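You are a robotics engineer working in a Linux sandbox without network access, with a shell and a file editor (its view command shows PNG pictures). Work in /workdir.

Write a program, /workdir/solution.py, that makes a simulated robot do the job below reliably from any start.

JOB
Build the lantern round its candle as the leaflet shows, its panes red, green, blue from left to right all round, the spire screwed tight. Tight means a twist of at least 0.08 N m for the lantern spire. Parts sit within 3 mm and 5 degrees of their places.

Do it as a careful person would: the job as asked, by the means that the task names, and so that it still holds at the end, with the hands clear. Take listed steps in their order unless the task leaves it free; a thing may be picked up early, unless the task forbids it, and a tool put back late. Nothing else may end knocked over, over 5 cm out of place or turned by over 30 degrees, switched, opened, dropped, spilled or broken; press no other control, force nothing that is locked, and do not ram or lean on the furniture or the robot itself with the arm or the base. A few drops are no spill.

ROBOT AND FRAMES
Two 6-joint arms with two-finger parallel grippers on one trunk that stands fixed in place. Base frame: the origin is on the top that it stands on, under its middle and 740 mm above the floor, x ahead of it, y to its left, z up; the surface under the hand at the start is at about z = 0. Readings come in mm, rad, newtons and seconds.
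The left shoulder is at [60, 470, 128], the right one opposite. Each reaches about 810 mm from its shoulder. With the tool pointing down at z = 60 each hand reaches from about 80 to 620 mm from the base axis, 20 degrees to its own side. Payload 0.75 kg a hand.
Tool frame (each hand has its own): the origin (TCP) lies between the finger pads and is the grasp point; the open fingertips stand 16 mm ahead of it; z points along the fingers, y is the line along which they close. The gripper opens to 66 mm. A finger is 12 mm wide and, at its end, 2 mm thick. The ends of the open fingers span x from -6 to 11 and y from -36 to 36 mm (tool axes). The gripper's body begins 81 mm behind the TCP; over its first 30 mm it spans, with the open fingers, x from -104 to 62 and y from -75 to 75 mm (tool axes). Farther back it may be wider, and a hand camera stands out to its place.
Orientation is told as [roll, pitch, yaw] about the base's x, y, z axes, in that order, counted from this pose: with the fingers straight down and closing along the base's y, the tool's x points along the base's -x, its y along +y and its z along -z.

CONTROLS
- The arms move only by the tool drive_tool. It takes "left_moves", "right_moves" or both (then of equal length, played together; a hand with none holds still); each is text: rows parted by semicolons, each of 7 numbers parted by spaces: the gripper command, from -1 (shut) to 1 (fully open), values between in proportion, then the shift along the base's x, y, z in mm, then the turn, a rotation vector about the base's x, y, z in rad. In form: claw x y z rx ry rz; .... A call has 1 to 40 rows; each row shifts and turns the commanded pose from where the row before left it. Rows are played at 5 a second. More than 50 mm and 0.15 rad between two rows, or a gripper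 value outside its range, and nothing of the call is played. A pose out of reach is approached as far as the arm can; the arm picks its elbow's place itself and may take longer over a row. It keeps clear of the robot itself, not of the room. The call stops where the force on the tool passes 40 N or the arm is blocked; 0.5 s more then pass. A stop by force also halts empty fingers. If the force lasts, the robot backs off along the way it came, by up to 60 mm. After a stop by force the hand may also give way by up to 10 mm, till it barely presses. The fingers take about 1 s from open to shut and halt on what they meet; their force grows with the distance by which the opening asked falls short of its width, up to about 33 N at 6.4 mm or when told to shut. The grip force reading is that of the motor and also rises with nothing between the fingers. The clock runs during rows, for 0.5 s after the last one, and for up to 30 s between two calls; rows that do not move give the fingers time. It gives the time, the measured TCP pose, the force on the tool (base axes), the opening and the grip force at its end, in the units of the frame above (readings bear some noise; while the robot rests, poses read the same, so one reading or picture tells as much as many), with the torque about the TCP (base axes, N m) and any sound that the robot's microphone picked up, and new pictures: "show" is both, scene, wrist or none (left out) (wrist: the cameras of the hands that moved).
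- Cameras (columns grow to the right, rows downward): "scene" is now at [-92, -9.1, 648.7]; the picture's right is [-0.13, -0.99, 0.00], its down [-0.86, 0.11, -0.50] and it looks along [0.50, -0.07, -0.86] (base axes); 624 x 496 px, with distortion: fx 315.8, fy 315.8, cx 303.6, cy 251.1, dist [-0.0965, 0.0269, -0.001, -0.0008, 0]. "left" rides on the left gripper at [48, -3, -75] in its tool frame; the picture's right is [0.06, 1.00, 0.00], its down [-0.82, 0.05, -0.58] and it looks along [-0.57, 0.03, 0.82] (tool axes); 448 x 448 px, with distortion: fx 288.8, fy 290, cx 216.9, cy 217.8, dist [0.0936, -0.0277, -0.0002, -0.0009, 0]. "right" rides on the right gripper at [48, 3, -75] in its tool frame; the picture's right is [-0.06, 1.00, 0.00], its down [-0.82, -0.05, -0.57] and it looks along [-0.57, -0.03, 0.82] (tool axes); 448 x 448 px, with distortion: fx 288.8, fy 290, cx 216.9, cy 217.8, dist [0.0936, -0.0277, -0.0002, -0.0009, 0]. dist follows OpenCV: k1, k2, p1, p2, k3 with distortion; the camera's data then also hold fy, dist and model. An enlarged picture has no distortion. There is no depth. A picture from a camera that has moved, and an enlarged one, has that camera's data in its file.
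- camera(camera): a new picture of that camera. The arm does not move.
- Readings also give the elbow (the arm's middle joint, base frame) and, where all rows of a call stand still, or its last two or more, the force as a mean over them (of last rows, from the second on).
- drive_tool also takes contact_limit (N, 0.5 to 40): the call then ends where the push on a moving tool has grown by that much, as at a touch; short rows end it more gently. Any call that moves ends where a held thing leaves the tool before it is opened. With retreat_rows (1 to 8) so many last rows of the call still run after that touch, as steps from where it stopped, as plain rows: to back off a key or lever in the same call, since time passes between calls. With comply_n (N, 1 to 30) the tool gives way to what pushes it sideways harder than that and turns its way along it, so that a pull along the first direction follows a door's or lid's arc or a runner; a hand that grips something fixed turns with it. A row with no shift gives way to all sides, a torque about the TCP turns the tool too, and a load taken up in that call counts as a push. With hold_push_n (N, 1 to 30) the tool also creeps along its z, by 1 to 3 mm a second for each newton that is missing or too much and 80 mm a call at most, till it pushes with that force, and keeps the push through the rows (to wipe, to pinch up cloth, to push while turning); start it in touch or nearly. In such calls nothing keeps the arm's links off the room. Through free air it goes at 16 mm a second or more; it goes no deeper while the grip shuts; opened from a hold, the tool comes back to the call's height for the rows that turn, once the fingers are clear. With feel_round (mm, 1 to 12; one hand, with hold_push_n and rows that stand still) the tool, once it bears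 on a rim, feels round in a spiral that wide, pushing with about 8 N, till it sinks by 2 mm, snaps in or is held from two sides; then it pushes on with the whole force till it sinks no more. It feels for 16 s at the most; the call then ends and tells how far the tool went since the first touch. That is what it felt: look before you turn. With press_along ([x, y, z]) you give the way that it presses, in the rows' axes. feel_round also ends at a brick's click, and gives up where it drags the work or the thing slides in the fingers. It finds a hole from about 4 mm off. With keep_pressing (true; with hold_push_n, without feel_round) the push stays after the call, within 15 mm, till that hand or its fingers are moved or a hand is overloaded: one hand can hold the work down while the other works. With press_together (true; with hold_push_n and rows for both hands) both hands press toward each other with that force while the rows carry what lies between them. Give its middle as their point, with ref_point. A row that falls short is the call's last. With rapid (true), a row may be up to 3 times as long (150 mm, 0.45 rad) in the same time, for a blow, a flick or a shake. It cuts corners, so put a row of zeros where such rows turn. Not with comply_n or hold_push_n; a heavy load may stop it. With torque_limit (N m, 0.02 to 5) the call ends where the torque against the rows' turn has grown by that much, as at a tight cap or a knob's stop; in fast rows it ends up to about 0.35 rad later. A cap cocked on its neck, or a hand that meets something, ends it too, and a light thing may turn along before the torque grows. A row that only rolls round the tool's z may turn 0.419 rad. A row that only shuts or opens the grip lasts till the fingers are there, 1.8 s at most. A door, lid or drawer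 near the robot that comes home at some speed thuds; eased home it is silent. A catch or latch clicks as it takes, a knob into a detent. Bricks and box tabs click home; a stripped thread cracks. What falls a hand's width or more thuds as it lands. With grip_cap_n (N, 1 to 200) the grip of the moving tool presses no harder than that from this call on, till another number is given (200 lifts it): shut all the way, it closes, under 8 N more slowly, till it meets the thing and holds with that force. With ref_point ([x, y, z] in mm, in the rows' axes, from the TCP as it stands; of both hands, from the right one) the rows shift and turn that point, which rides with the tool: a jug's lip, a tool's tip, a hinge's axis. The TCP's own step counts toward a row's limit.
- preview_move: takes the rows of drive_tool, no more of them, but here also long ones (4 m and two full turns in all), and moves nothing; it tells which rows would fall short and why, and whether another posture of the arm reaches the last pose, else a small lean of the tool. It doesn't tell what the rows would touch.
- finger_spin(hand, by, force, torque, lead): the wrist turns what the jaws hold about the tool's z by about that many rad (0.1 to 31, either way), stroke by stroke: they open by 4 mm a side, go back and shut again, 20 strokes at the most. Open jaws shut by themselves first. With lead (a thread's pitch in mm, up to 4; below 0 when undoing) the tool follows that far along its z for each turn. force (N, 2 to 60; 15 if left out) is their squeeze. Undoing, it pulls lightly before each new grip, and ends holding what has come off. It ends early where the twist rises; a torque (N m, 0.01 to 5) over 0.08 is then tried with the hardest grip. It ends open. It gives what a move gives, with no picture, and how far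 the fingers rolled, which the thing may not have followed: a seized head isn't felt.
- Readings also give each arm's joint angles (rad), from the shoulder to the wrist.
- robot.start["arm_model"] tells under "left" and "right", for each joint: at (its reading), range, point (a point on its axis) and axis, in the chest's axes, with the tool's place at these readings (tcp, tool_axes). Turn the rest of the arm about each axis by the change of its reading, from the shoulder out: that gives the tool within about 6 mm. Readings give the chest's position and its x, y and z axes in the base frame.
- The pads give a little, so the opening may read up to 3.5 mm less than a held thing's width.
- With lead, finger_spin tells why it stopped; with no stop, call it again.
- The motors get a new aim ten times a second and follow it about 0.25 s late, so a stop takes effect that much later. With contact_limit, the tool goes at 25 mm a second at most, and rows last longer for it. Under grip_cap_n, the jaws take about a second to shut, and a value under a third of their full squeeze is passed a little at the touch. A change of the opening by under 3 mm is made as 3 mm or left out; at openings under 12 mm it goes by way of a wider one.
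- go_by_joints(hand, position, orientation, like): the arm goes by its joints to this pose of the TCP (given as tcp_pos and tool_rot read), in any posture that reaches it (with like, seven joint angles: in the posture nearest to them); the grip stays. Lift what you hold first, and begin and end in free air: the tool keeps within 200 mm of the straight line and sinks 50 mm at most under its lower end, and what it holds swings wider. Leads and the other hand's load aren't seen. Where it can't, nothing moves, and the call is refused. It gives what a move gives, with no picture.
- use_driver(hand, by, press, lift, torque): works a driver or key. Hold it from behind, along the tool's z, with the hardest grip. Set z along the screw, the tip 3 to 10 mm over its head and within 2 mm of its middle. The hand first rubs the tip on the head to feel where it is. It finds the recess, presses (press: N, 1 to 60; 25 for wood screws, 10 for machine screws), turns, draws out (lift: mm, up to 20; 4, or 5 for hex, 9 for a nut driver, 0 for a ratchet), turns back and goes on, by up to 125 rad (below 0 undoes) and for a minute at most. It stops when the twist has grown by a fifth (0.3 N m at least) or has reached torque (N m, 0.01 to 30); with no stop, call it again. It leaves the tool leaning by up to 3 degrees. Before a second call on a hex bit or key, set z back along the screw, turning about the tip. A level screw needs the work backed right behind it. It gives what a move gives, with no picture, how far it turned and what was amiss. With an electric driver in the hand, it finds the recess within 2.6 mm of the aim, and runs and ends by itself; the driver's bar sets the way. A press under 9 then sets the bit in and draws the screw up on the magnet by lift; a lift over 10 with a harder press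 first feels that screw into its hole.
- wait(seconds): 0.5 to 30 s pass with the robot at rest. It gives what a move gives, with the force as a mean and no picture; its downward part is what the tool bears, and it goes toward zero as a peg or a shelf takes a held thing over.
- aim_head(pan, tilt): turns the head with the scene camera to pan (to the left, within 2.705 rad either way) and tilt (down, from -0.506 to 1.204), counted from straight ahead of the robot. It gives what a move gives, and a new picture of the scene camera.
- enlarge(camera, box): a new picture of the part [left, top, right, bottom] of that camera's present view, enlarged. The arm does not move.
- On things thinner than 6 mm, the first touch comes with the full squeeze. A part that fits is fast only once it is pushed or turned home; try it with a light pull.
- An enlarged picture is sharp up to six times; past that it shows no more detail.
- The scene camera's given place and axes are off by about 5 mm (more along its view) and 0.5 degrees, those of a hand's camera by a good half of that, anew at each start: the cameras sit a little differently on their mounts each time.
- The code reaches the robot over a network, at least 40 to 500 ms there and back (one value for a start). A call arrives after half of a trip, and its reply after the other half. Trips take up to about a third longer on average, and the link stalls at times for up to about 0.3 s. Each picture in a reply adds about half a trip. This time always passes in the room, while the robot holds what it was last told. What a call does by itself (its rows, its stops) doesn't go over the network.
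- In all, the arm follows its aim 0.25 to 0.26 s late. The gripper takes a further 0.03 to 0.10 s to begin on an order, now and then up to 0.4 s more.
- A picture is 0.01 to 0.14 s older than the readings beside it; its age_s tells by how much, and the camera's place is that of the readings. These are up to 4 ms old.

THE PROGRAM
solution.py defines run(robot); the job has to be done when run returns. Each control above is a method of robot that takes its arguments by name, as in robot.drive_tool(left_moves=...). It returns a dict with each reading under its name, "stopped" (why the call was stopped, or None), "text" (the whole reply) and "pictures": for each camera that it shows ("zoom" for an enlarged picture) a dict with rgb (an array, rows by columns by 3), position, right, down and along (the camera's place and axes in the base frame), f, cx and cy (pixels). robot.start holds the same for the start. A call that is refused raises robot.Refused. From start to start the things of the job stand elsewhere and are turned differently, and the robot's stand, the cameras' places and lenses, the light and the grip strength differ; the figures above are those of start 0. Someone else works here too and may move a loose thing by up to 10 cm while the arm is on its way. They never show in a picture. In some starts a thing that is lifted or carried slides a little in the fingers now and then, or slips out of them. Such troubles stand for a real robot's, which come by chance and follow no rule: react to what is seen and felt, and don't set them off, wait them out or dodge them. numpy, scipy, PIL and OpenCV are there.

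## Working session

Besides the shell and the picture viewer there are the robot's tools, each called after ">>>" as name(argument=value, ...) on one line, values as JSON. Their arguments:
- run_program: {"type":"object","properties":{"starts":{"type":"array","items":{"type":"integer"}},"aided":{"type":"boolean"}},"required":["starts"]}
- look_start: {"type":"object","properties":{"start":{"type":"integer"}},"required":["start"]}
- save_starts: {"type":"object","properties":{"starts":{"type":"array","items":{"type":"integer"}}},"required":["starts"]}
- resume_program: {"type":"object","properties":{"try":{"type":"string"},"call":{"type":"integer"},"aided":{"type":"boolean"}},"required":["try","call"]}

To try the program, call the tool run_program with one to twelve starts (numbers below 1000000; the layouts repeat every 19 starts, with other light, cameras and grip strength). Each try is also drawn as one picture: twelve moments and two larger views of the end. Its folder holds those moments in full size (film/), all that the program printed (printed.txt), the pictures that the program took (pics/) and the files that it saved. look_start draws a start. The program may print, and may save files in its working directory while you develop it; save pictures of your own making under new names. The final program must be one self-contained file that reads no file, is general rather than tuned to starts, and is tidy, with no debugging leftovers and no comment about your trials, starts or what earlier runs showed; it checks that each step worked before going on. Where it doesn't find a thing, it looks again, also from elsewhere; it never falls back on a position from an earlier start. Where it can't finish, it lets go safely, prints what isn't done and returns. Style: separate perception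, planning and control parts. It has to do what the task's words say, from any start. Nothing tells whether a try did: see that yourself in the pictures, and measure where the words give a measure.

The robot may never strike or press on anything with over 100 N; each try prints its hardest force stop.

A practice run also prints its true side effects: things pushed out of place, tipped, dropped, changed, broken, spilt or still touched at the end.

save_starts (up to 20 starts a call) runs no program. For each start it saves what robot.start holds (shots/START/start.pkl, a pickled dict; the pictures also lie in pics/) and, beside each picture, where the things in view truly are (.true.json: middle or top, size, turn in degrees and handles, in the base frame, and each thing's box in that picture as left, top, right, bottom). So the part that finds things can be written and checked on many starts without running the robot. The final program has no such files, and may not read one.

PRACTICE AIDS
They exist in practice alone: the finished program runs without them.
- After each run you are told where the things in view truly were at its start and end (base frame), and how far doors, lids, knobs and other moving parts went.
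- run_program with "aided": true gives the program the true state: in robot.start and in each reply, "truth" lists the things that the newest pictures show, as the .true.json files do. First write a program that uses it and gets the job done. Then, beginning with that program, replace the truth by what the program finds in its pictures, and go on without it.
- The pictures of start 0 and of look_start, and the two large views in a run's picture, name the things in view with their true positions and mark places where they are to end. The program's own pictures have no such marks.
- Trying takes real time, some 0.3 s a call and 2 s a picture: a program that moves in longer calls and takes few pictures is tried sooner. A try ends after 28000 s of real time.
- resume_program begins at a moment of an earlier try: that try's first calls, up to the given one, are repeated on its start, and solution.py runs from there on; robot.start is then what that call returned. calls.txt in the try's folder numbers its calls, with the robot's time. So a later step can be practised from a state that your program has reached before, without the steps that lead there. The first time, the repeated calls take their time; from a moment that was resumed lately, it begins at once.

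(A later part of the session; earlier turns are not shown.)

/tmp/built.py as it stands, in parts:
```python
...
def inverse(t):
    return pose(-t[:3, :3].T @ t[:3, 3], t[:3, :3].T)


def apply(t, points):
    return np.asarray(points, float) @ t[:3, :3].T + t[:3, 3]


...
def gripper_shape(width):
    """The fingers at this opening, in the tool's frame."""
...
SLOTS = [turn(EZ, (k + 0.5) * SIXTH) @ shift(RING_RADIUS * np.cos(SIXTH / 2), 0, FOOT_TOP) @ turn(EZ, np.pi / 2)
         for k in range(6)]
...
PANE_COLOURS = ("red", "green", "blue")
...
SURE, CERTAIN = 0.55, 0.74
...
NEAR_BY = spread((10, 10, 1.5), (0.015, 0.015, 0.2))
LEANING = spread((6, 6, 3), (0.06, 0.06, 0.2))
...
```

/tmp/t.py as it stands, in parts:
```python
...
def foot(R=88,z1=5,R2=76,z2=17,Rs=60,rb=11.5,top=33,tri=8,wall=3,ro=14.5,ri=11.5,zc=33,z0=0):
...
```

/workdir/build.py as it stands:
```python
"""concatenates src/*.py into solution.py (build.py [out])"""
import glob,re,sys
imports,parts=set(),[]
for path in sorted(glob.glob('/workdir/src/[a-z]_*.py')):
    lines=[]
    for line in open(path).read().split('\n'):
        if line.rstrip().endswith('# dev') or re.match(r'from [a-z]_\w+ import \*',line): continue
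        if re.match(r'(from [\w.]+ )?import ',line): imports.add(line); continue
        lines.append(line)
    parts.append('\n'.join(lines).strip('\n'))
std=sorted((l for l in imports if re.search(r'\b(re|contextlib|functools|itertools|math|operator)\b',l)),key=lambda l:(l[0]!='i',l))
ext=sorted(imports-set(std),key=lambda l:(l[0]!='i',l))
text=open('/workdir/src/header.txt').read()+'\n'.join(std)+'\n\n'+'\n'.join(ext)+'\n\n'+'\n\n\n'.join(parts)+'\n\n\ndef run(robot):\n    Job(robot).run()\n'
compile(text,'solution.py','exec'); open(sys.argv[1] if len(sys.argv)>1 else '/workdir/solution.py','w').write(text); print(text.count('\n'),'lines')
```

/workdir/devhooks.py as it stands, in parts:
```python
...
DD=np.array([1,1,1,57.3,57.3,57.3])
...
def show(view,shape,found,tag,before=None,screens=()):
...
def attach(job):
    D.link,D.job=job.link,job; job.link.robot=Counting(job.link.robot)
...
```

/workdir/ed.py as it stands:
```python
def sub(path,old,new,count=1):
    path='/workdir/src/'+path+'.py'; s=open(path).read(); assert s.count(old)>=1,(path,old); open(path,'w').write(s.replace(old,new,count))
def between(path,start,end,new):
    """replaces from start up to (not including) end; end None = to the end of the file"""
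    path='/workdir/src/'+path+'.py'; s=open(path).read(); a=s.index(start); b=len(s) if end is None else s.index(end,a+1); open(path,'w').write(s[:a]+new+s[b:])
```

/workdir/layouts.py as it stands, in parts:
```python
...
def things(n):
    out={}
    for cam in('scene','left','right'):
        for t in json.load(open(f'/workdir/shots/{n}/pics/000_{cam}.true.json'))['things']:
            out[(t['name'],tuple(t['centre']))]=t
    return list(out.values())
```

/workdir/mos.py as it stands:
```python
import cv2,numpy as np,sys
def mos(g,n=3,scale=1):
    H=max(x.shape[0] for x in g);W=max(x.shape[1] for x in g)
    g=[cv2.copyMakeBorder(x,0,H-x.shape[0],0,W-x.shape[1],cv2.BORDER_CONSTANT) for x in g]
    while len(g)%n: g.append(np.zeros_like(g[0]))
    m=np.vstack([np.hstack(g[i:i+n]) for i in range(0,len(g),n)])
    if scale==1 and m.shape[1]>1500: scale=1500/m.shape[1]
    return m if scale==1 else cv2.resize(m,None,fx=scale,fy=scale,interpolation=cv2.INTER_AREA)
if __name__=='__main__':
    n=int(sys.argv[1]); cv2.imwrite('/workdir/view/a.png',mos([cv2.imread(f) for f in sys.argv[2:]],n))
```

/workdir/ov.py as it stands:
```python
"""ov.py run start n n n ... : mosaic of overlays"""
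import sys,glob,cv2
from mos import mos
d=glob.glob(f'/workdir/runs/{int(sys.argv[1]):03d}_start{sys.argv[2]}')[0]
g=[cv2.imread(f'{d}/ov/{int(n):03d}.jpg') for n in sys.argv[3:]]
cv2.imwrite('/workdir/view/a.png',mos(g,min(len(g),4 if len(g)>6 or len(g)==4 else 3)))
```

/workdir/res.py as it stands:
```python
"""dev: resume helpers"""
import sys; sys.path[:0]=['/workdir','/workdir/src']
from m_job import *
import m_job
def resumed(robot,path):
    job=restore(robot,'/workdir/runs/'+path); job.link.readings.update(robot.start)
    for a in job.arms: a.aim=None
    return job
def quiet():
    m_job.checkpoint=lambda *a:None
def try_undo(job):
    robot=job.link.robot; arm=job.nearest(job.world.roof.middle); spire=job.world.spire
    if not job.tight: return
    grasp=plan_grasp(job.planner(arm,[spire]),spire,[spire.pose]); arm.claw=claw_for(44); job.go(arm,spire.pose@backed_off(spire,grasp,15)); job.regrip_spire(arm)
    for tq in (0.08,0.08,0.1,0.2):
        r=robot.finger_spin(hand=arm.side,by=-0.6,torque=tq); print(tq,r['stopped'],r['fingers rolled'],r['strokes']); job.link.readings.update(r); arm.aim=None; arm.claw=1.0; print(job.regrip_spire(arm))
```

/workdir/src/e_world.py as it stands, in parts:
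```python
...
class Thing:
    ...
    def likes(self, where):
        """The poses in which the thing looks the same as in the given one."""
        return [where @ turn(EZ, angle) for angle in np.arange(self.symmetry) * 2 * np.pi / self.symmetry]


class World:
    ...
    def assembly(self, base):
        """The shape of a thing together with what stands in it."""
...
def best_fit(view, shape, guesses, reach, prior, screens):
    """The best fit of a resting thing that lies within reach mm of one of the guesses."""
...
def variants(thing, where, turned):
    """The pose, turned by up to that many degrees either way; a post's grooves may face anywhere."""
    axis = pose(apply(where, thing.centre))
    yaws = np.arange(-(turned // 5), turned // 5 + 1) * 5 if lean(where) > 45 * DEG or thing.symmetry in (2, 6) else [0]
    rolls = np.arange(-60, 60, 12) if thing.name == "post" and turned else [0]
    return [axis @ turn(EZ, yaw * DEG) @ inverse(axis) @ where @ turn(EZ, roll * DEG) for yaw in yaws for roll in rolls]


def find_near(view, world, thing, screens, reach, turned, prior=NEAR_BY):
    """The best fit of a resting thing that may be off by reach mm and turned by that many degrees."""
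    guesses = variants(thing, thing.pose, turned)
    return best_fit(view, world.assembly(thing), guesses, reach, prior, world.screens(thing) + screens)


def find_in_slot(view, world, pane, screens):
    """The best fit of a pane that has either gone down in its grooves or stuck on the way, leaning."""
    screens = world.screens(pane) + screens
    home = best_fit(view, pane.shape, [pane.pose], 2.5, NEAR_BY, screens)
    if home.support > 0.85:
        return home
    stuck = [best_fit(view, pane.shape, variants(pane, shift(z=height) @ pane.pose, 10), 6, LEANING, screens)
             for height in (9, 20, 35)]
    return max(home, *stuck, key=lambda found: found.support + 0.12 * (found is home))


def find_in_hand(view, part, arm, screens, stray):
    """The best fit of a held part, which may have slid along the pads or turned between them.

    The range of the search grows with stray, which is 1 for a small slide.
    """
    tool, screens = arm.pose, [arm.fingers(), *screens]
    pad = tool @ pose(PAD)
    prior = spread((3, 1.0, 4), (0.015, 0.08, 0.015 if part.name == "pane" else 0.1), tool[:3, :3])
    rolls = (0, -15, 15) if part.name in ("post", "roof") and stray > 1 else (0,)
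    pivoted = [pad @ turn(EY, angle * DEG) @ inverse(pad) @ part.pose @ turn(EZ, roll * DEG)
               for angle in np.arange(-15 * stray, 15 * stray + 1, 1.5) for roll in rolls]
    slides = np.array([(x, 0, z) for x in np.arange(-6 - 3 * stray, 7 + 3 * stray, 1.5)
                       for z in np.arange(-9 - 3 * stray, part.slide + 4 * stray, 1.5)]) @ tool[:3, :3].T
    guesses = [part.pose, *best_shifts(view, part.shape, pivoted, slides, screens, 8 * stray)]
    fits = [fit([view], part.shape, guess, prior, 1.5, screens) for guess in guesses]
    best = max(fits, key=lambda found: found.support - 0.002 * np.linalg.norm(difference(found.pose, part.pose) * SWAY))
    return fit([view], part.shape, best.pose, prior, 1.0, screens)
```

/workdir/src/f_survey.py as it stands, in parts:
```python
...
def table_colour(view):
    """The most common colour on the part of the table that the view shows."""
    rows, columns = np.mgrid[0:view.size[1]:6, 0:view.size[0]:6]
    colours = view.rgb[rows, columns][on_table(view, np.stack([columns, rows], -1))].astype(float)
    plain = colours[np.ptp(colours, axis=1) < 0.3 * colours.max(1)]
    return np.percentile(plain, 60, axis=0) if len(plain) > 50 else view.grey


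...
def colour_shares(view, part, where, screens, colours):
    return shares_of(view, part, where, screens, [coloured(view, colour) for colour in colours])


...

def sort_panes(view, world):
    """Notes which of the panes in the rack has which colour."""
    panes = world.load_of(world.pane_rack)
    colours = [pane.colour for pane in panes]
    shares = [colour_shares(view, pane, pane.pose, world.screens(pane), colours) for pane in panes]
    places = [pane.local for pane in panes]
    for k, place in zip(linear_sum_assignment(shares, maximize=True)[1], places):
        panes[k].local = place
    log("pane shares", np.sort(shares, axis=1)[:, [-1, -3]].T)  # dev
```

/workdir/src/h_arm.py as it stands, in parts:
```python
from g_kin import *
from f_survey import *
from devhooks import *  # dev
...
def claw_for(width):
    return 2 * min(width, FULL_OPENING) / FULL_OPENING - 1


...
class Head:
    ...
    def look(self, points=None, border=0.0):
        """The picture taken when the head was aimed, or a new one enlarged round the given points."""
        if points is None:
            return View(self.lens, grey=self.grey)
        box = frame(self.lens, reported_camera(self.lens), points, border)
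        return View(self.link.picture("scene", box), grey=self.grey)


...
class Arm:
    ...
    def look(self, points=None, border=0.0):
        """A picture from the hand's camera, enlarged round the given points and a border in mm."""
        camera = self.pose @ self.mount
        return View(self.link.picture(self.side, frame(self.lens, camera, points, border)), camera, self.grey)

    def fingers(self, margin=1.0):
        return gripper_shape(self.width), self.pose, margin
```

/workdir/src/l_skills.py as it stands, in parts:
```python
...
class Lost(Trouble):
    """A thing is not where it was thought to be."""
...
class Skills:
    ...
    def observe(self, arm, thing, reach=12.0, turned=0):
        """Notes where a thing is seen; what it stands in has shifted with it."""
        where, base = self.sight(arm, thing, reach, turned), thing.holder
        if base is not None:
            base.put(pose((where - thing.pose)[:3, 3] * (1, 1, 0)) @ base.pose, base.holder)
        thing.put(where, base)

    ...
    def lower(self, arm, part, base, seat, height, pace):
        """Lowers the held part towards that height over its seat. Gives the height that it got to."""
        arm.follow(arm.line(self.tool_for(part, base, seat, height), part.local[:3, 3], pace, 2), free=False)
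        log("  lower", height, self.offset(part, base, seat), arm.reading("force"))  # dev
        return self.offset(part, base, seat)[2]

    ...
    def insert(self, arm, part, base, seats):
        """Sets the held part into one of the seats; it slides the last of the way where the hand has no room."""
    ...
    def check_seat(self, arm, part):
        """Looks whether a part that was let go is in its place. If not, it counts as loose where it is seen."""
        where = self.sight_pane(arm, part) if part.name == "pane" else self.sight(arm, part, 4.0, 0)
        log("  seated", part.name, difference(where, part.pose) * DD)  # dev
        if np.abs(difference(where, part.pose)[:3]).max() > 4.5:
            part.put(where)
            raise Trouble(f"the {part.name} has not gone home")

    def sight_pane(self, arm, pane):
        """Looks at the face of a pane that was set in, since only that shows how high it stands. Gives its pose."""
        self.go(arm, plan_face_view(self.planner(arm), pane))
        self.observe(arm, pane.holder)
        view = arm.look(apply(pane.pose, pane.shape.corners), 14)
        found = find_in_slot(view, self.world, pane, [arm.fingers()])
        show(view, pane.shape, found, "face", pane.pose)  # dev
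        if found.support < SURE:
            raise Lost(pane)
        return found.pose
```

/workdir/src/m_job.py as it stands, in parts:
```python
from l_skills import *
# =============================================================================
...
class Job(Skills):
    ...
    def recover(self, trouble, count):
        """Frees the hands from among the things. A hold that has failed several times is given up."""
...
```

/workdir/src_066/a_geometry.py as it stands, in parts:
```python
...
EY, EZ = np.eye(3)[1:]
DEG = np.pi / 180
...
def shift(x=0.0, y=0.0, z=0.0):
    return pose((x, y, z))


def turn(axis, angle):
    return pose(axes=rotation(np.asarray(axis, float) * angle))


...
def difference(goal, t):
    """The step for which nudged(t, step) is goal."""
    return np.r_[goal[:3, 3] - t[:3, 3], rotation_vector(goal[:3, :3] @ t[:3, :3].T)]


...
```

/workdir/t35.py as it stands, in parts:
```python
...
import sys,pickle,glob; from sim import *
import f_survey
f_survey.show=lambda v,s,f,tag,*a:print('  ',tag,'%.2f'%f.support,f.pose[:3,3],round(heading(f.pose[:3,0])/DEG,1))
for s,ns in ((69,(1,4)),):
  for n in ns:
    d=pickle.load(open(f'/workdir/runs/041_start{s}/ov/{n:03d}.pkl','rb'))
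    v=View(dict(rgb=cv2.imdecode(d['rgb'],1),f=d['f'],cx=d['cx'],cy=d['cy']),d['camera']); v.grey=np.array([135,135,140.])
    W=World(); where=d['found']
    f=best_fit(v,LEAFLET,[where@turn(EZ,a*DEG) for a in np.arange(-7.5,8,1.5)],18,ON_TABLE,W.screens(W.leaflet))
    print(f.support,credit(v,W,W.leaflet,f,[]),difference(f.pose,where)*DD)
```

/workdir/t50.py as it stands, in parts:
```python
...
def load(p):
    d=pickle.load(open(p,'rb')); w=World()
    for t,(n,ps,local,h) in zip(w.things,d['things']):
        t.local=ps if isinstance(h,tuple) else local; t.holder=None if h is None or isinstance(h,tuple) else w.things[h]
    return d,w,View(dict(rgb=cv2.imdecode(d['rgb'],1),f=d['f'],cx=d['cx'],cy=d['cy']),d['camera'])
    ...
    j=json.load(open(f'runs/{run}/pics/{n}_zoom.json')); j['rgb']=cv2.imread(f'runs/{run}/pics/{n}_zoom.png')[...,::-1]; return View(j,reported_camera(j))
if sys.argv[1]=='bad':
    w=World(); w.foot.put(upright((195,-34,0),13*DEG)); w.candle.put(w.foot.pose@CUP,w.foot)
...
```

```bash
cd /workdir && sed -i '/^import re$/d' src/a_geometry.py && python lint.py && cat > stub_ajar.py <<'E'
import sys; sys.path[:0]=['/workdir','/workdir/src']
from m_job import *
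def run(robot):
    job=Job(robot); attach(job); done=set(); insert,check,lower=job.insert,job.check_seat,job.lower; st={}
    def new_insert(arm,part,base,seats):
        k=[i for i in (1,3,5) if part.name=='pane' and base is job.world.foot and np.allclose(seats[0][:3,3],SLOTS[i][:3,3]) and i not in done]
        if k:
            done.add(k[0]); st['true']=seats; side=1 if k[0]!=3 else -1
            off=SLOTS[k[0]]@shift(x=26*side)@turn(EZ,-9*side*DEG)@shift(x=-26*side); seats=part.likes(off); log('FORCED AJAR',k)
        try: return insert(arm,part,base,seats)
        finally: st.pop('true',None)
    def new_lower(arm,part,base,seat,height,pace): return min(lower(arm,part,base,seat,max(height,10) if 'true' in st else height,pace),height+3 if 'true' in st and pace==8 else 1e3)
    def new_check(arm,part):
        if 'true' in st: part.local=min(st['true'],key=lambda s:np.linalg.norm(difference(s,part.local)[3:]))
        return check(arm,part)
    job.insert,job.check_seat,job.lower=new_insert,new_check,new_lower
    job.run()
E
cp stub_ajar.py solution.py
```

```text
2592 lines
unused: []
unknown attributes: set()
long lines: []
```

>>> run_program(starts=[1002])

```text
start 1002: the program ran to its end; ended at 63 s after 22 calls; force stops 0; side effects: none; picture: runs/077_start1002/film.png
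truly, at the start (base frame, mm): lantern foot middle [338.0, -68.0, 17.0], turned 4.0 degrees; candle stub middle [42.0, 247.0, 30.0], turned -95.0 degrees; lantern post middle [261.0, 337.0, 66.0], turned -13.0 degrees; lantern post middle [247.0, 279.0, 66.0], turned -13.0 degrees; lantern post middle [234.0, 220.0, 66.0], turned -13.0 degrees; lantern post middle [319.0, 323.0, 66.0], turned -13.0 degrees; lantern post middle [306.0, 265.0, 66.0], turned -13.0 degrees; lantern post middle [292.0, 206.0, 66.0], turned -13.0 degrees; red pane middle [193.0, -353.0, 57.0], turned -87.0 degrees; green pane middle [267.0, -431.0, 57.0], turned -87.0 degrees; blue pane middle [189.0, -271.0, 57.0], turned -87.0 degrees; red pane middle [258.0, -267.0, 57.0], turned -87.0 degrees; green pane middle [197.0, -434.0, 57.0], turned -87.0 degrees; blue pane middle [263.0, -349.0, 57.0], turned -87.0 degrees; lantern roof middle [536.0, -286.0, 40.0], turned 109.0 degrees; lantern spire middle [97.0, 205.0, 14.0], turned -168.0 degrees
truly, at the end (base frame, mm): lantern foot middle [338.0, -68.0, 17.0], turned 4.0 degrees; candle stub middle [42.0, 247.0, 30.0], turned -95.0 degrees; lantern post middle [261.0, 337.0, 66.0], turned -13.0 degrees; lantern post middle [247.0, 279.0, 66.0], turned -13.0 degrees; lantern post middle [234.0, 220.0, 66.0], turned -13.0 degrees; lantern post middle [319.0, 323.0, 66.0], turned -13.0 degrees; lantern post middle [306.0, 265.0, 66.0], turned -13.0 degrees; lantern post middle [292.0, 206.0, 66.0], turned -13.0 degrees; red pane middle [193.0, -353.0, 57.0], turned -87.0 degrees; green pane middle [267.0, -431.0, 57.0], turned -87.0 degrees; blue pane middle [189.0, -271.0, 57.0], turned -87.0 degrees; red pane middle [258.0,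 -267.0, 57.0], turned -87.0 degrees; green pane middle [197.0, -434.0, 57.0], turned -87.0 degrees; blue pane middle [263.0, -349.0, 57.0], turned -87.0 degrees; lantern roof middle [536.0, -286.0, 40.0], turned 109.0 degrees; lantern spire middle [97.0, 205.0, 14.0], turned -168.0 degrees
Trouble: Can't get local object 'run.<locals>.new_insert'.
Trouble: 'NoneType' object has no attribute 'Refused'.
Trouble: 'NoneType' object has no attribute 'Refused'.
Trouble: 'NoneType' object has no attribute 'Refused'.
Trouble: 'NoneType' object has no attribute 'Refused'.
Trouble: 'NoneType' object has no attribute 'Refused'.
Trouble: 'NoneType' object has no attribute 'Refused'.
Trouble: 'NoneType' object has no attribute 'Refused'.
Trouble: 'NoneType' object has no attribute 'Refused'.
Trouble: 'NoneType' object has no attribute 'Refused'.
Not done: find the parts; bring the foot within reach of both hands; set the candle in its cup; set post 1 in its socket; set post 2 in its socket; set post 3 in its socket; set post 4 in its socket; set post 5 in its socket; set post 6 in its socket; slide in pane 1 (red); slide in pane 2 (green); slide in pane 3 (blue); slide in pane 4 (red); slide in pane 5 (green); slide in pane 6 (blue); put the roof on; screw the spire tight; centre the roof
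```

```bash
cd /workdir && cat > stub_ajar.py <<'E'
import sys; sys.path[:0]=['/workdir','/workdir/src']
from m_job import *
done=set(); st={}; insert,check,lower=Job.insert,Job.check_seat,Job.lower
def new_insert(job,arm,part,base,seats):
    k=[i for i in (1,3,5) if part.name=='pane' and base is job.world.foot and np.allclose(seats[0][:3,3],SLOTS[i][:3,3]) and i not in done]
    if k:
        done.add(k[0]); st['true']=seats; side=1 if k[0]!=3 else -1
        off=SLOTS[k[0]]@shift(x=26*side)@turn(EZ,-9*side*DEG)@shift(x=-26*side); seats=part.likes(off); log('FORCED AJAR',k)
    try: return insert(job,arm,part,base,seats)
    finally: st.pop('true',None)
def new_lower(job,arm,part,base,seat,height,pace): return min(lower(job,arm,part,base,seat,max(height,10) if 'true' in st else height,pace),height+3 if 'true' in st and pace==8 else 1e3)
def new_check(job,arm,part):
    if 'true' in st: part.local=min(st['true'],key=lambda s:np.linalg.norm(difference(s,part.local)[3:]))
    return check(job,arm,part)
Job.insert,Job.check_seat,Job.lower=new_insert,new_check,new_lower
def run(robot):
    job=Job(robot); attach(job); job.run()
E
cp stub_ajar.py solution.py
```

```text
(no output)
```

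>>> run_program(starts=[1002])

```text
start 1002: the program ran to its end; ended at 1728 s after 845 calls; force stops 0; side effects: none; picture: runs/078_start1002/film.png
truly, at the start (base frame, mm): lantern foot middle [338.0, -68.0, 17.0], turned 4.0 degrees; candle stub middle [42.0, 247.0, 30.0], turned -95.0 degrees; lantern post middle [261.0, 337.0, 66.0], turned -13.0 degrees; lantern post middle [247.0, 279.0, 66.0], turned -13.0 degrees; lantern post middle [234.0, 220.0, 66.0], turned -13.0 degrees; lantern post middle [319.0, 323.0, 66.0], turned -13.0 degrees; lantern post middle [306.0, 265.0, 66.0], turned -13.0 degrees; lantern post middle [292.0, 206.0, 66.0], turned -13.0 degrees; red pane middle [193.0, -353.0, 57.0], turned -87.0 degrees; green pane middle [267.0, -431.0, 57.0], turned -87.0 degrees; blue pane middle [189.0, -271.0, 57.0], turned -87.0 degrees; red pane middle [258.0, -267.0, 57.0], turned -87.0 degrees; green pane middle [197.0, -434.0, 57.0], turned -87.0 degrees; blue pane middle [263.0, -349.0, 57.0], turned -87.0 degrees; lantern roof middle [536.0, -286.0, 40.0], turned 109.0 degrees; lantern spire middle [97.0, 205.0, 14.0], turned -168.0 degrees
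truly, at the end (base frame, mm): lantern foot middle [195.0, -34.0, 17.0], turned 13.0 degrees; candle stub middle [195.0, -35.0, 46.0], turned -83.0 degrees; lantern post middle [138.0, -17.0, 73.0], turned -77.0 degrees; lantern post middle [152.0, -76.0, 73.0], turned -137.0 degrees; lantern post middle [209.0, -93.0, 73.0], turned -77.0 degrees; lantern post middle [181.0, 24.0, 73.0], turned -139.0 degrees; lantern post middle [239.0, 7.0, 73.0], turned 44.0 degrees; lantern post middle [253.0, -51.0, 73.0], turned -137.0 degrees; red pane middle [246.0, -22.0, 80.0], turned -76.0 degrees; green pane middle [267.0, -431.0, 57.0], turned -87.0 degrees; blue pane middle [189.0, -271.0, 57.0], turned -87.0 degrees; red pane middle [259.0, -267.0, 57.0], turned -87.0 degrees; green pane middle [218.0, -10.0, 67.0], turned -59.0 degrees; blue pane middle [263.0, -349.0, 57.0], turned -87.0 degrees; lantern roof middle [536.0, -286.0, 40.0], turned 109.0 degrees; lantern spire middle [97.0, 205.0, 14.0], turned -168.0 degrees
Trouble: the pane has not gone home.
Trouble: the pane is not where it was.
Trouble: the pane is not where it was.
Trouble: the pane is not where it was.
Trouble: the pane is not where it was.
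Trouble: the pane is not where it was.
Trouble: the pane is not where it was.
Trouble: the pane is not where it was.
Trouble: the pane is not where it was.
Trouble: the pane is not where it was.
Not done: slide in pane 2 (green); slide in pane 3 (blue); slide in pane 4 (red); slide in pane 5 (green); slide in pane 6 (blue); put the roof on; screw the spire tight; centre the roof
```

```bash
cd /workdir && sed -n '/FORCED/,$p' runs/078_start1002/log.txt | grep -v "lag\|play\|  over\|search pane\|place pane" | cut -c1-170 | head -32
```

```text
 517.7 c250 FORCED AJAR [1]
 524.3 c253 [59] held pane sup 0.94 n 195 [ 2.58 -1.12 -1.1  -0.08  0.18 -0.04]
 524.3 c253   colour green [0.   0.48 0.  ]
 524.3 c254 [60] foot sup 0.94 n 1445 [ 0.5   0.81 -0.43  0.27  0.24  0.42]
 531.9 c257   lower 89.00 [-0.52  0.09 88.84] [ 3.  12.7  3.1]
 533.5 c258   lower 83.50 [ 0.89 -1.53 83.79] [ 3.3 12.9  3.4]
 533.5 c259 [61] held pane sup 0.94 n 169 [ 0.13 -0.04  0.24 -0.06 -0.13  0.04]
 533.5 c259   colour green [0.   0.42 0.  ]
 533.5 c259   seen [ 1.02 -1.51 84.03]
 537.7 c260   lower 13.00 [ 1.67 -0.61 13.91] [1.5 2.5 3. ]
 546.4 c265 [62] foot sup 0.84 n 1123 [ 1.39  1.51  2.45  0.21 -0.47 -0.45]
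 546.4 c266 [63] face sup 0.67 n 118 [ 4.47 -0.88 35.38  0.64 -0.08 11.99]
 546.4 c266   seated pane [ 4.47 -0.88 35.38  0.64 -0.08 11.99]
 546.4 c266 TROUBLE the pane has not gone home
 546.4 c266   from check_seat < new_check < insert < new_insert < fit < fit_pane < <lambda>
 550.8 c268 == slide in pane 2 (green)
 557.5 c271 at pane [ 1.1  -0.38 -0.04 -0.12 -0.17  0.01] tilt 12.60
 559.5 c272 width 0.00
 559.5 c272 TROUBLE the pane is not where it was
 559.5 c272   from check_hold < take < fetch < fit < fit_pane < <lambda>
 566.4 c277 [64] foot sup 0.80 n 1432 [ 0.82 -1.06  1.2  -0.15 -0.09 -0.12]
 573.9 c281 [70] foot sup 0.88 n 1845 [-2.67  0.78 -2.03  0.23  0.34  0.25]
 698.5 c346 TROUBLE the pane is not where it was
 698.5 c346   from survey < recover
 710.7 c351 [97] foot sup 0.83 n 1776 [ 2.34 -1.81  1.44 -0.32 -0.25 -0.32]
 718.3 c355 [103] foot sup 0.89 n 2152 [-2.31  2.64 -1.43  0.45  0.25  0.39]
 838.4 c415 TROUBLE the pane is not where it was
 838.4 c415   from survey
 849.7 c420 [125] foot sup 0.82 n 1768 [ 2.46 -2.83  1.42 -0.49 -0.28 -0.42]
 857.6 c424 [131] foot sup 0.89 n 2165 [-2.85  2.4  -1.38  0.41  0.37  0.37]
 982.1 c485 TROUBLE the pane is not where it was
 982.1 c485   from survey
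```

```bash
cd /workdir && python ov.py 078 1002 62 63 64 70
```

```text
(no output)
```

View /workdir/view/a.png

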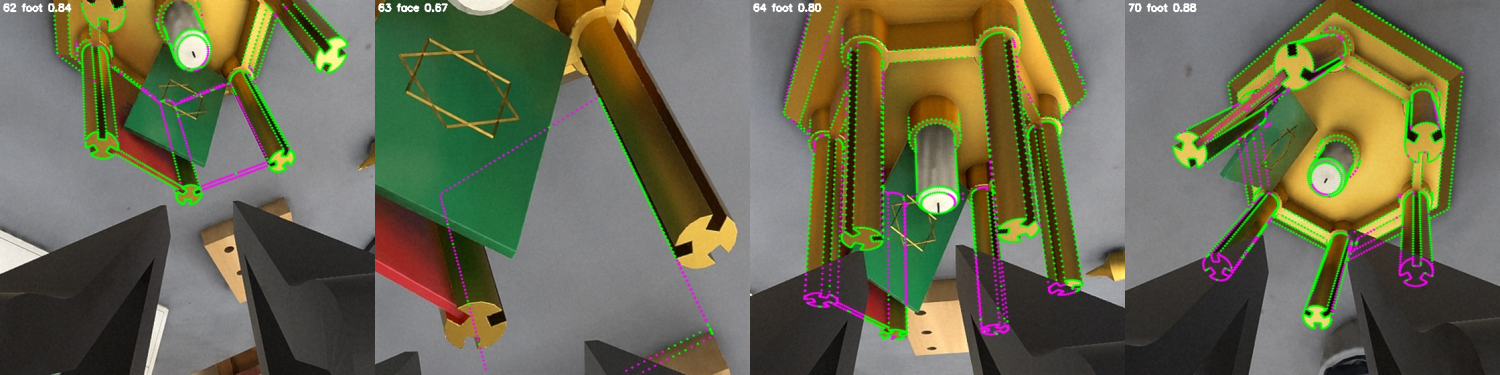

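```bash
cd /workdir && python - <<'E'
from ed import *
between('e_world','def find_in_slot(','def find_in_hand(','')
sub('f_survey','def sort_panes(','''def find_in_slot(view, world, pane, screens):
    """The best fit of a pane that has either gone down in its grooves or stuck on the way; or None."""
    screens = world.screens(pane) + screens
    best, best_score = None, SURE
    for height, turned, reach, prior in [(0, 0, 2.5, NEAR_BY), *((height, 10, 6, LEANING) for height in (9, 20, 35))]:
        found = best_fit(view, pane.shape, variants(pane, shift(z=height) @ pane.pose, turned), reach, prior, screens)
        share = colour_shares(view, pane, found.pose, screens, [pane.colour])[0]
        score = (found.support + 0.12 * (height == 0)) * min(1.0, share / 0.8)
        show(view, pane.shape, found, f"face {height} {score:.2f} {share:.2f}", pane.pose)  # dev
        if score > best_score:
            best, best_score = found.pose, score
        if best_score > 0.95:
            break
    return best


def sort_panes(''')
between('l_skills','        view = arm.look(apply(pane.pose, pane.shape.corners), 14)',None,'''        where = find_in_slot(arm.look(apply(pane.pose, pane.shape.corners), 14), self.world, pane, [arm.fingers()])
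        if where is None:
            raise Lost(pane)
        return where
''')
E
python lint.py
cat > solution.py <<'E'
import sys; sys.path[:0]=['/workdir','/workdir/src']
from res import *
def run(robot):
    job=resumed(robot,'078_start1002/ck/9.pkl'); quiet(); w=job.world; arm=job.arms[1]
    for i in range(1,6):
        p=[p for p in w.panes if p.holder is not w.foot and p.colour==PANE_COLOURS[i%3]][0]; p.holder=w.foot; p.local=SLOTS[i]
    arm.claw=claw_for(arm.width)
    try: job.check_seat(arm,p)
    except Trouble as t: log('TROUBLE',t); job.recover(t,1)
    job.run()
E
```

```text
2595 lines
unused: []
unknown attributes: set()
long lines: []
```

>>> resume_program(try="068_start1002", call=318)

```text
start 1002: the program ran to its end; ended at 955 s after 166 calls; force stops 0; side effects: none; picture: runs/079_start1002/film.png
truly, at the start (base frame, mm): lantern foot middle [338.0, -68.0, 17.0], turned 4.0 degrees; candle stub middle [42.0, 247.0, 30.0], turned -95.0 degrees; lantern post middle [261.0, 337.0, 66.0], turned -13.0 degrees; lantern post middle [247.0, 279.0, 66.0], turned -13.0 degrees; lantern post middle [234.0, 220.0, 66.0], turned -13.0 degrees; lantern post middle [319.0, 323.0, 66.0], turned -13.0 degrees; lantern post middle [306.0, 265.0, 66.0], turned -13.0 degrees; lantern post middle [292.0, 206.0, 66.0], turned -13.0 degrees; red pane middle [193.0, -353.0, 57.0], turned -87.0 degrees; green pane middle [267.0, -431.0, 57.0], turned -87.0 degrees; blue pane middle [189.0, -271.0, 57.0], turned -87.0 degrees; red pane middle [258.0, -267.0, 57.0], turned -87.0 degrees; green pane middle [197.0, -434.0, 57.0], turned -87.0 degrees; blue pane middle [263.0, -349.0, 57.0], turned -87.0 degrees; lantern roof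 middle [536.0, -286.0, 40.0], turned 109.0 degrees; lantern spire middle [97.0, 205.0, 14.0], turned -168.0 degrees
truly, at the end (base frame, mm): lantern foot middle [195.0, -34.0, 17.0], turned 13.0 degrees; lantern post middle [138.0, -16.0, 73.0], turned -78.0 degrees; lantern post middle [151.0, -74.0, 73.0], turned -137.0 degrees; lantern post middle [208.0, -91.0, 73.0], turned -77.0 degrees; lantern post middle [182.0, 25.0, 73.0], turned -138.0 degrees; lantern post middle [239.0, 7.0, 73.0], turned 42.0 degrees; lantern post middle [252.0, -51.0, 73.0], turned -137.0 degrees; green pane middle [180.0, -83.0, 80.0], turned -17.0 degrees; blue pane middle [230.0, -72.0, 80.0], turned -138.0 degrees; red pane middle [145.0, -45.0, 80.0], turned -77.0 degrees; blue pane middle [160.0, 5.0, 80.0], turned -138.0 degrees; lantern roof middle [195.0, -33.0, 160.0], turned 71.0 degrees; lantern spire middle [194.0, -33.0, 212.0], turned -168.0 degrees; pane block middle [228.0, -351.0, 14.0], turned -86.0 degrees; post block middle [276.0, 272.0, 13.0], turned -103.0 degrees
Trouble: the roof is not where it was.
The lantern is built.
```

```bash
cd /workdir && grep -v "lag\|play\|  over\|search \|place pane\|held\|colour\|roof sup\|spire sup\|   from" runs/079_start1002/log.txt | cut -c8-130 | awk '/== put the roof/{r++} (!r && NR<30) || /stroke|tighten|roof error|TROUBLE/'; cat runs/079_start1002/printed.txt
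```

```text
c247 [1] foot sup 0.61 n 716 [ 3.52  4.58  3.7   0.66 -0.17 -0.43]
c248 [2] face 0 0.45 0.91 sup 0.33 n 28 [ 0.1  -1.22 -0.   -0.    0.   -0.14]
c248 [3] face 9 0.49 0.91 sup 0.49 n 44 [ 2.54  2.52  6.25  1.29 -2.15  2.61]
c248 [4] face 20 0.34 0.95 sup 0.34 n 96 [ 3.64 -7.42 21.13  0.01  0.6   6.25]
c248 [5] face 35 0.58 0.75 sup 0.61 n 41 [-6.05  2.42 35.13  0.75 -0.63 -0.21]
c248   seated pane [-6.05  2.42 35.13  0.75 -0.63 -0.21]
c248 TROUBLE the pane has not gone home
c251 == find the parts
c251 == bring the foot within reach of both hands
c251 == set the candle in its cup
c251 == set post 1 in its socket
c251 == set post 2 in its socket
c251 == set post 3 in its socket
c251 == set post 4 in its socket
c251 == set post 5 in its socket
c251 == set post 6 in its socket
c251 == slide in pane 1 (red)
c251 == slide in pane 2 (green)
c251 == slide in pane 3 (blue)
c251 == slide in pane 4 (red)
c251 == slide in pane 5 (green)
c251 == slide in pane 6 (blue)
c254 at pane [-0.3  -0.62  0.04 -0.03  0.08 -0.13] tilt 1.10
c255 width 2.10
c261 [7] foot sup 0.87 n 1223 [-3.6  -3.53 -2.36 -0.44  0.1   0.17]
c263   lower 89.00 [ 0.92  0.15 90.34] [3.5 8.3 3.2]
c264   lower 83.50 [ 0.18 -0.76 85.03] [3.6 8.7 3.2]
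c265   seen [-1.01 -0.57 81.59]
c266   lower -1.00 [ 0.73 -1.24 -1.19] [1.9 2.7 3.3]
c276 TROUBLE the roof is not where it was
c347   stroke 3.50 False 26.80 [-0.18 -0.02  0.  ]
c353   stroke 3.26 False 27.60 [-0.03  0.05  0.02]
c360   stroke 2.49 False 28.60 [0.03 0.07 0.03]
c366   stroke 2.17 False 28.60 [-0.01 -0.06 -0.02]
c372   stroke 1.67 False 27.60 [-0.1  -0.02  0.01]
c378   stroke 1.29 False 27.30 [ 0.14 -0.09  0.08]
c384   stroke 0.84 False 27.80 [-0.17  0.    0.02]
c391   tighten True 1.41 28.30
c398   tighten True 0.30 26.50
c408 roof error [-0.43 -0.18  0.41  0.44  0.05 -2.26]
Trouble: the roof is not where it was.
The lantern is built.
```

```bash
cd /workdir && python ov.py 079 1002 1 2 3 5; grep "face\|seated" runs/079_start1002/log.txt runs/078_start1002/log.txt | cut -d: -f2 | cut -c8-120 | sed -n 6,24p
```

```text
c272 [10] face 0 0.81 0.94 sup 0.69 n 57 [ 2.04 -0.6  -2.89 -2.08 -1.99 -0.15]
c272 [11] face 9 0.75 0.92 sup 0.75 n 82 [ 2.07 -4.1   6.07 -0.84 -0.44  0.26]
c272 [12] face 20 0.37 0.66 sup 0.44 n 47 [-8.97  2.15 22.55 -0.94  0.98  0.79]
c272 [13] face 35 0.51 0.62 sup 0.66 n 85 [-2.52 -4.08 36.7   1.66  0.83 -3.02]
c272   seated pane [ 2.04 -0.6  -2.89 -2.08 -1.99 -0.15]
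c298   seated roof [-1.64 -0.16 -3.65 -0.48  0.53  0.32]
c86   seated candle [ 0.59 -0.45 -0.66 -0.26  0.02  0.  ]
c110   seated post [-0.34 -0.41 -0.89 -0.01  0.23 -0.52]
c131   seated post [ 0.12 -0.75 -0.92  0.07 -0.07 -0.13]
c157   seated post [-0.1   0.35 -2.47  0.46 -0.19  0.71]
c177   seated post [-0.77 -0.67 -1.05 -0.04  0.28 -0.07]
c199   seated post [-0.29 -0.62  0.09 -0.14  0.13  0.02]
c220   seated post [ 0.18 -0.56 -1.06 -0.16 -0.03  0.63]
c244 [57] face sup 1.00 n 56 [-0.44 -0.86 -0.47 -0.1   0.39  0.27]
c244   seated pane [-0.44 -0.86 -0.47 -0.1   0.39  0.27]
c266 [63] face sup 0.67 n 118 [ 4.47 -0.88 35.38  0.64 -0.08 11.99]
c266   seated pane [ 4.47 -0.88 35.38  0.64 -0.08 11.99]
```

View /workdir/view/a.png

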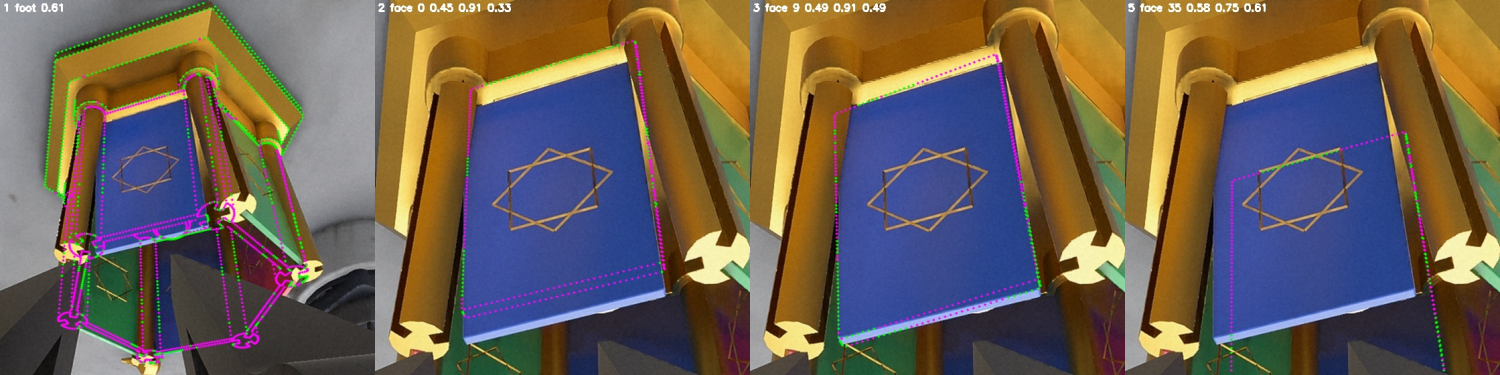

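```bash
cd /workdir && python - <<'E'
from ed import *
between('f_survey','def find_in_slot(','def sort_panes(','''def find_in_slot(view, world, pane, fingers):
    """How a pane that has gone down in its grooves, or stuck on the way, stands in its holder; or None."""
    base, kept = pane.holder, pane.holder.local
    base.local = find_near(view, world, base, fingers, 12, 0, LEANING).pose
    screens = world.screens(pane) + fingers
    best, best_score = None, 0.45
    for height, turned, reach, prior in [(0, 0, 2.5, NEAR_BY), *((height, 10, 8, LEANING) for height in (9, 20, 35))]:
        found = best_fit(view, pane.shape, variants(pane, shift(z=height) @ pane.pose, turned), reach, prior, screens)
        share = colour_shares(view, pane, found.pose, screens, [pane.colour])[0]
        score = (found.support + 0.12 * (height == 0)) * min(1.0, share / 0.85) ** 2
        show(view, pane.shape, found, f"face {height} {score:.2f} {share:.2f}", pane.pose)  # dev
        if score > best_score:
            best, best_score = inverse(base.pose) @ found.pose, score
        if best_score > 0.95:
            break
    base.local = kept
    return best


''')
between('l_skills','        self.observe(arm, pane.holder)',None,'''        view = arm.look(apply(pane.holder.pose, self.world.assembly(pane.holder).corners), 12)
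        local = find_in_slot(view, self.world, pane, [arm.fingers()])
        if local is None:
            raise Lost(pane)
        return pane.holder.pose @ local
''')
s=open('/workdir/t50.py').read()
s=s[:s.index("if sys.argv[1]=='bad'")]+'''
import f_survey
f_survey.show=lambda v,s,f,tag,b: print('    ',tag,'sup %.2f n %d'%(f.support,f.count),np.round(difference(f.pose,b)*DD,1))
for run,n,m in (('079_start1002',1,2),('079_start1002',9,10),('078_start1002',56,57),('078_start1002',62,63)):
    d,w,v=load(f'runs/{run}/ov/{n:03d}.pkl'); d2,w2,_=load(f'runs/{run}/ov/{m:03d}.pkl'); v.grey=table_colour(v)
    p=w.things[[t.known and np.allclose(t.pose,d2['before']) for t in w2.things].index(True)]; tool,width=d['tools'][1]; fingers=[(gripper_shape(width),tool,1.0)]
    f=find_near(v,w,w.foot,fingers,12,0,LEANING); print(run,n,'frame %.2f'%f.support,np.round(difference(f.pose,w.foot.pose)*DD,1))
    find_in_slot(v,w,p,fingers)
'''
open('/workdir/t52.py','w').write(s)
E
python t52.py
```

```text
079_start1002 1 frame 0.61 [ 3.5  4.6  3.7  0.6 -0.2 -0.4]
     face 0 0.79 0.90 sup 0.67 n 59 [-4.   2.3  0.2  0.1 -0.5  0.3]
     face 9 0.99 0.93 sup 0.99 n 111 [ 0.6  2.6  5.   0.2 -1.6 -0.5]
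079_start1002 9 frame 0.94 [ 3.5  2.6  2.4  0.7 -0.2 -0.4]
     face 0 1.12 0.93 sup 1.00 n 56 [ 0.1 -1.  -1.3 -0.9 -0.8 -0. ]
078_start1002 56 frame 0.90 [-1.2 -1.6 -1.  -0.6  0.1  0. ]
     face 0 1.12 0.91 sup 1.00 n 87 [-1.2 -0.3  0.4 -0.2  0.1  0.1]
078_start1002 62 frame 0.84 [ 1.4  1.5  2.5  0.2 -0.5 -0.4]
     face 0 0.05 0.37 sup 0.13 n 10 [ 3.5  0.1 -0.2  0.3 -0.1  6.3]
     face 9 0.15 0.40 sup 0.67 n 150 [ 4.3 -4.4  6.6  0.9 -0.1 11.4]
     face 20 0.01 0.14 sup 0.42 n 41 [ 3.6  5.8 23.   0.4  0.5 -0.5]
     face 35 0.00 0.08 sup 0.55 n 54 [ 5.   3.9 40.   0.8 -0.2  7.5]
```

```bash
cd /workdir && python - <<'E'
from ed import *
sub('l_skills','''        if np.abs(difference(where, part.pose)[:3]).max() > 4.5:''','''        if np.abs(difference(where, part.pose)[:3]).max() > (3.5 if part.name == "pane" else 5):''')
E
python lint.py; cp stub.py solution.py; cp -r src src_079
```

```text
2598 lines
unused: []
unknown attributes: set()
long lines: []
```

>>> run_program(starts=[1001,1006])

```text
start 1001: the program ran to its end; ended at 879 s after 473 calls; force stops 0; side effects: none; picture: runs/080_start1001/film.png
truly, at the start (base frame, mm): lantern foot middle [348.0, 86.0, 17.0], turned -11.0 degrees; candle stub middle [293.0, -136.0, 30.0], turned 27.0 degrees; lantern post middle [348.0, 358.0, 66.0], turned 20.0 degrees; lantern post middle [368.0, 302.0, 66.0], turned 20.0 degrees; lantern post middle [388.0, 245.0, 66.0], turned 20.0 degrees; lantern post middle [405.0, 378.0, 66.0], turned 20.0 degrees; lantern post middle [425.0, 322.0, 66.0], turned 20.0 degrees; lantern post middle [445.0, 265.0, 66.0], turned 20.0 degrees; red pane middle [128.0, -215.0, 57.0], turned -107.0 degrees; green pane middle [172.0, -314.0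, 57.0], turned -107.0 degrees; blue pane middle [152.0, -137.0, 57.0], turned -107.0 degrees; red pane middle [219.0, -157.0, 57.0], turned -107.0 degrees; green pane middle [105.0, -294.0, 57.0], turned -107.0 degrees; blue pane middle [195.0, -236.0, 57.0], turned -107.0 degrees; lantern roof middle [446.0, -282.0, 40.0], turned -1.0 degrees; lantern spire middle [198.0, 142.0, 14.0], turned 146.0 degrees
truly, at the end (base frame, mm): lantern foot middle [202.0, 7.0, 17.0], turned -6.0 degrees; lantern post middle [257.0, 31.0, 73.0], turned 23.0 degrees; lantern post middle [251.0, -28.0, 73.0], turned -157.0 degrees; lantern post middle [196.0, -52.0, 73.0], turned -97.0 degrees; lantern post middle [209.0, 67.0, 73.0], turned -37.0 degrees; lantern post middle [154.0, 43.0, 73.0], turned -97.0 degrees; lantern post middle [148.0, -16.0, 73.0], turned -36.0 degrees; red pane middle [233.0, 49.0, 80.0], turned 143.0 degrees; green pane middle [182.0, 55.0, 80.0], turned -157.0 degrees; red pane middle [172.0, -34.0, 80.0], turned -36.0 degrees; blue pane middle [151.0, 13.0, 80.0], turned -96.0 degrees; lantern roof middle [203.0, 8.0, 160.0], turned 52.0 degrees; lantern spire middle [203.0, 8.0, 212.0], turned -126.0 degrees; post block middle [396.0, 312.0, 13.0], turned -70.0 degrees; pane block middle [162.0, -226.0, 14.0], turned -107.0 degrees
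Trouble: the foot is not where it was.
The lantern is built.

start 1006: the program ran to its end; ended at 911 s after 451 calls; force stops 0; side effects: none; picture: runs/080_start1006/film.png
truly, at the start (base frame, mm): lantern foot middle [324.0, 76.0, 17.0], turned -106.0 degrees; candle stub middle [99.0, 285.0, 30.0], turned 98.0 degrees; lantern post middle [347.0, 454.0, 66.0], turned 15.0 degrees; lantern post middle [362.0, 396.0, 66.0], turned 15.0 degrees; lantern post middle [377.0, 337.0, 66.0], turned 15.0 degrees; lantern post middle [405.0, 469.0, 66.0], turned 15.0 degrees; lantern post middle [420.0, 411.0, 66.0], turned 15.0 degrees; lantern post middle [435.0, 353.0, 66.0], turned 15.0 degrees; red pane middle [227.0, -214.0, 57.0], turned -98.0 degrees; green pane middle [284.0, -305.0, 57.0], turned -98.0 degrees; blue pane middle [239.0, -133.0, 57.0], turned -98.0 degrees; red pane middle [308.0, -143.0, 57.0], turned -98.0 degrees; green pane middle [215.0, -295.0, 57.0], turned -98.0 degrees; blue pane middle [296.0, -224.0, 57.0], turned -98.0 degrees; lantern roof middle [545.0, -31.0, 40.0], turned 46.0 degrees; lantern spire middle [32.0, 262.0, 14.0], turned -170.0 degrees
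truly, at the end (base frame, mm): lantern foot middle [181.0, 3.0, 17.0], turned -122.0 degrees; lantern post middle [130.0, 35.0, 73.0], turned -93.0 degrees; lantern post middle [232.0, -29.0, 73.0], turned -152.0 degrees; lantern post middle [179.0, -57.0, 73.0], turned -92.0 degrees; lantern post middle [183.0, 63.0, 73.0], turned -33.0 degrees; lantern post middle [234.0, 31.0, 73.0], turned -93.0 degrees; lantern post middle [128.0, -25.0, 73.0], turned -33.0 degrees; green pane middle [209.0, 46.0, 80.0], turned -32.0 degrees; red pane middle [129.0, 5.0, 80.0], turned -92.0 degrees; green pane middle [153.0, -41.0, 80.0], turned -33.0 degrees; blue pane middle [157.0, 49.0, 80.0], turned -152.0 degrees; lantern roof middle [181.0, 3.0, 160.0], turned 56.0 degrees; lantern spire middle [181.0, 3.0, 212.0], turned 138.0 degrees; post block middle [391.0, 403.0, 13.0], turned -76.0 degrees; pane block middle [264.0, -219.0, 14.0], turned -99.0 degrees; leaflet middle [585.0, 338.0, 133.0], turned -89.0 degrees
The lantern is built.
```

```bash
cd /workdir && for s in 1001 1006; do grep "face \|tighten\|roof error\|TROUBLE\|   from" runs/080_start$s/log.txt | cut -c8-120; done; grep -B8 TROUBLE runs/080_start1001/log.txt | grep -v "lag\|play" | cut -c1-140
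```

```text
c41 TROUBLE the foot is not where it was
c41   from sight < observe < spot < take < slide_foot < prepare_site
c226 [55] face 0 1.12 0.91 sup 1.00 n 87 [-0.91 -1.39  0.61 -0.34  0.4   0.12]
c246 [60] face 0 1.12 0.89 sup 1.00 n 57 [ 0.15 -0.49 -0.57 -0.44 -0.2  -0.05]
c267 [65] face 0 0.54 0.59 sup 1.00 n 55 [ 0.14  0.75 -0.19 -0.01 -0.18  0.35]
c267 [66] face 9 0.24 0.52 sup 0.63 n 139 [ 5.67 -6.81  7.65 -0.63  1.53  1.32]
c267 [67] face 20 0.14 0.56 sup 0.31 n 51 [-11.58   3.38  20.13  -0.29  -1.26  10.35]
c267 [68] face 35 0.14 0.50 sup 0.42 n 72 [ 2.94  6.96 36.71  1.79 -0.95  0.26]
c287 [73] face 0 1.11 0.92 sup 0.99 n 85 [-0.93 -0.74  0.22 -0.28  0.67  0.48]
c307 [78] face 0 1.10 0.91 sup 0.98 n 56 [ 0.74 -0.17 -0.56 -0.42 -0.22  0.32]
c328 [83] face 0 1.11 0.95 sup 0.99 n 85 [-1.48 -0.33  0.99 -0.04  0.03 -0.2 ]
c448   tighten False 1.49 27.80
c454   tighten True 0.12 26.20
c461   tighten True 0.13 26.20
c471 roof error [ 0.43  1.74  0.1  -0.51 -0.1  -2.11]
c216 [52] face 0 1.12 0.87 sup 1.00 n 86 [-1.16 -0.41  0.57 -0.11  0.46 -0.03]
c236 [57] face 0 1.12 0.93 sup 1.00 n 56 [ 0.28 -0.49 -0.2  -0.16  0.08  0.52]
c256 [62] face 0 1.12 0.89 sup 1.00 n 58 [ 0.31 -0.33 -0.82 -0.62 -0.35 -0.32]
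c278 [67] face 0 1.05 0.95 sup 0.93 n 78 [ 0.68 -0.92 -0.13  0.18 -0.32  0.45]
c299 [72] face 0 1.12 0.95 sup 1.00 n 58 [ 0.04  0.01 -0.24 -0.18  0.11  0.19]
c319 [77] face 0 1.12 0.96 sup 1.00 n 57 [ 0.78 -0.03 -0.97 -0.74 -0.42 -0.22]
c424   tighten False 1.50 27.30
c431   tighten True 0.14 26.40
c439   tighten True 0.14 26.40
c449 roof error [-0.81  1.04  0.21 -0.39 -0.72 -2.22]
  78.1 c27   fingers 1.00 [ 2.5  -1.2  -1.47]
  78.1 c28   calibration [0.95]
  84.0 c31   calibration [0.95 0.91]
  92.0 c34   calibration [0.95 0.91 0.91]
 102.0 c37   calibration [0.95 0.91 0.91 0.99]
 102.0 c37 calibrated left [  4.28  -0.45   0.38   5.37 -32.99  21.  ] misfit 0.70
 110.1 c40 [11] foot sup 0.16 n 86 [  0.51 -13.14  -1.16   0.99   0.43   4.08]
 110.1 c41 [12] foot sup 0.16 n 90 [  0.31 -13.68  -0.73   0.55   0.55   3.21]
 110.1 c41 TROUBLE the foot is not where it was
```

```bash
cd /workdir && python - <<'E'
from ed import *
sub('f_survey','''        score = (found.support + 0.12 * (height == 0)) * min(1.0, share / 0.85) ** 2
''','''        score = found.support * min(1.0, share / 0.85) ** 2 if height else (found.support + 0.12) * min(1.0, share / 0.5)
''')
E
python lint.py; python ov.py 080 1001 65
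```

```text
2598 lines
unused: []
unknown attributes: set()
long lines: [1075]
```

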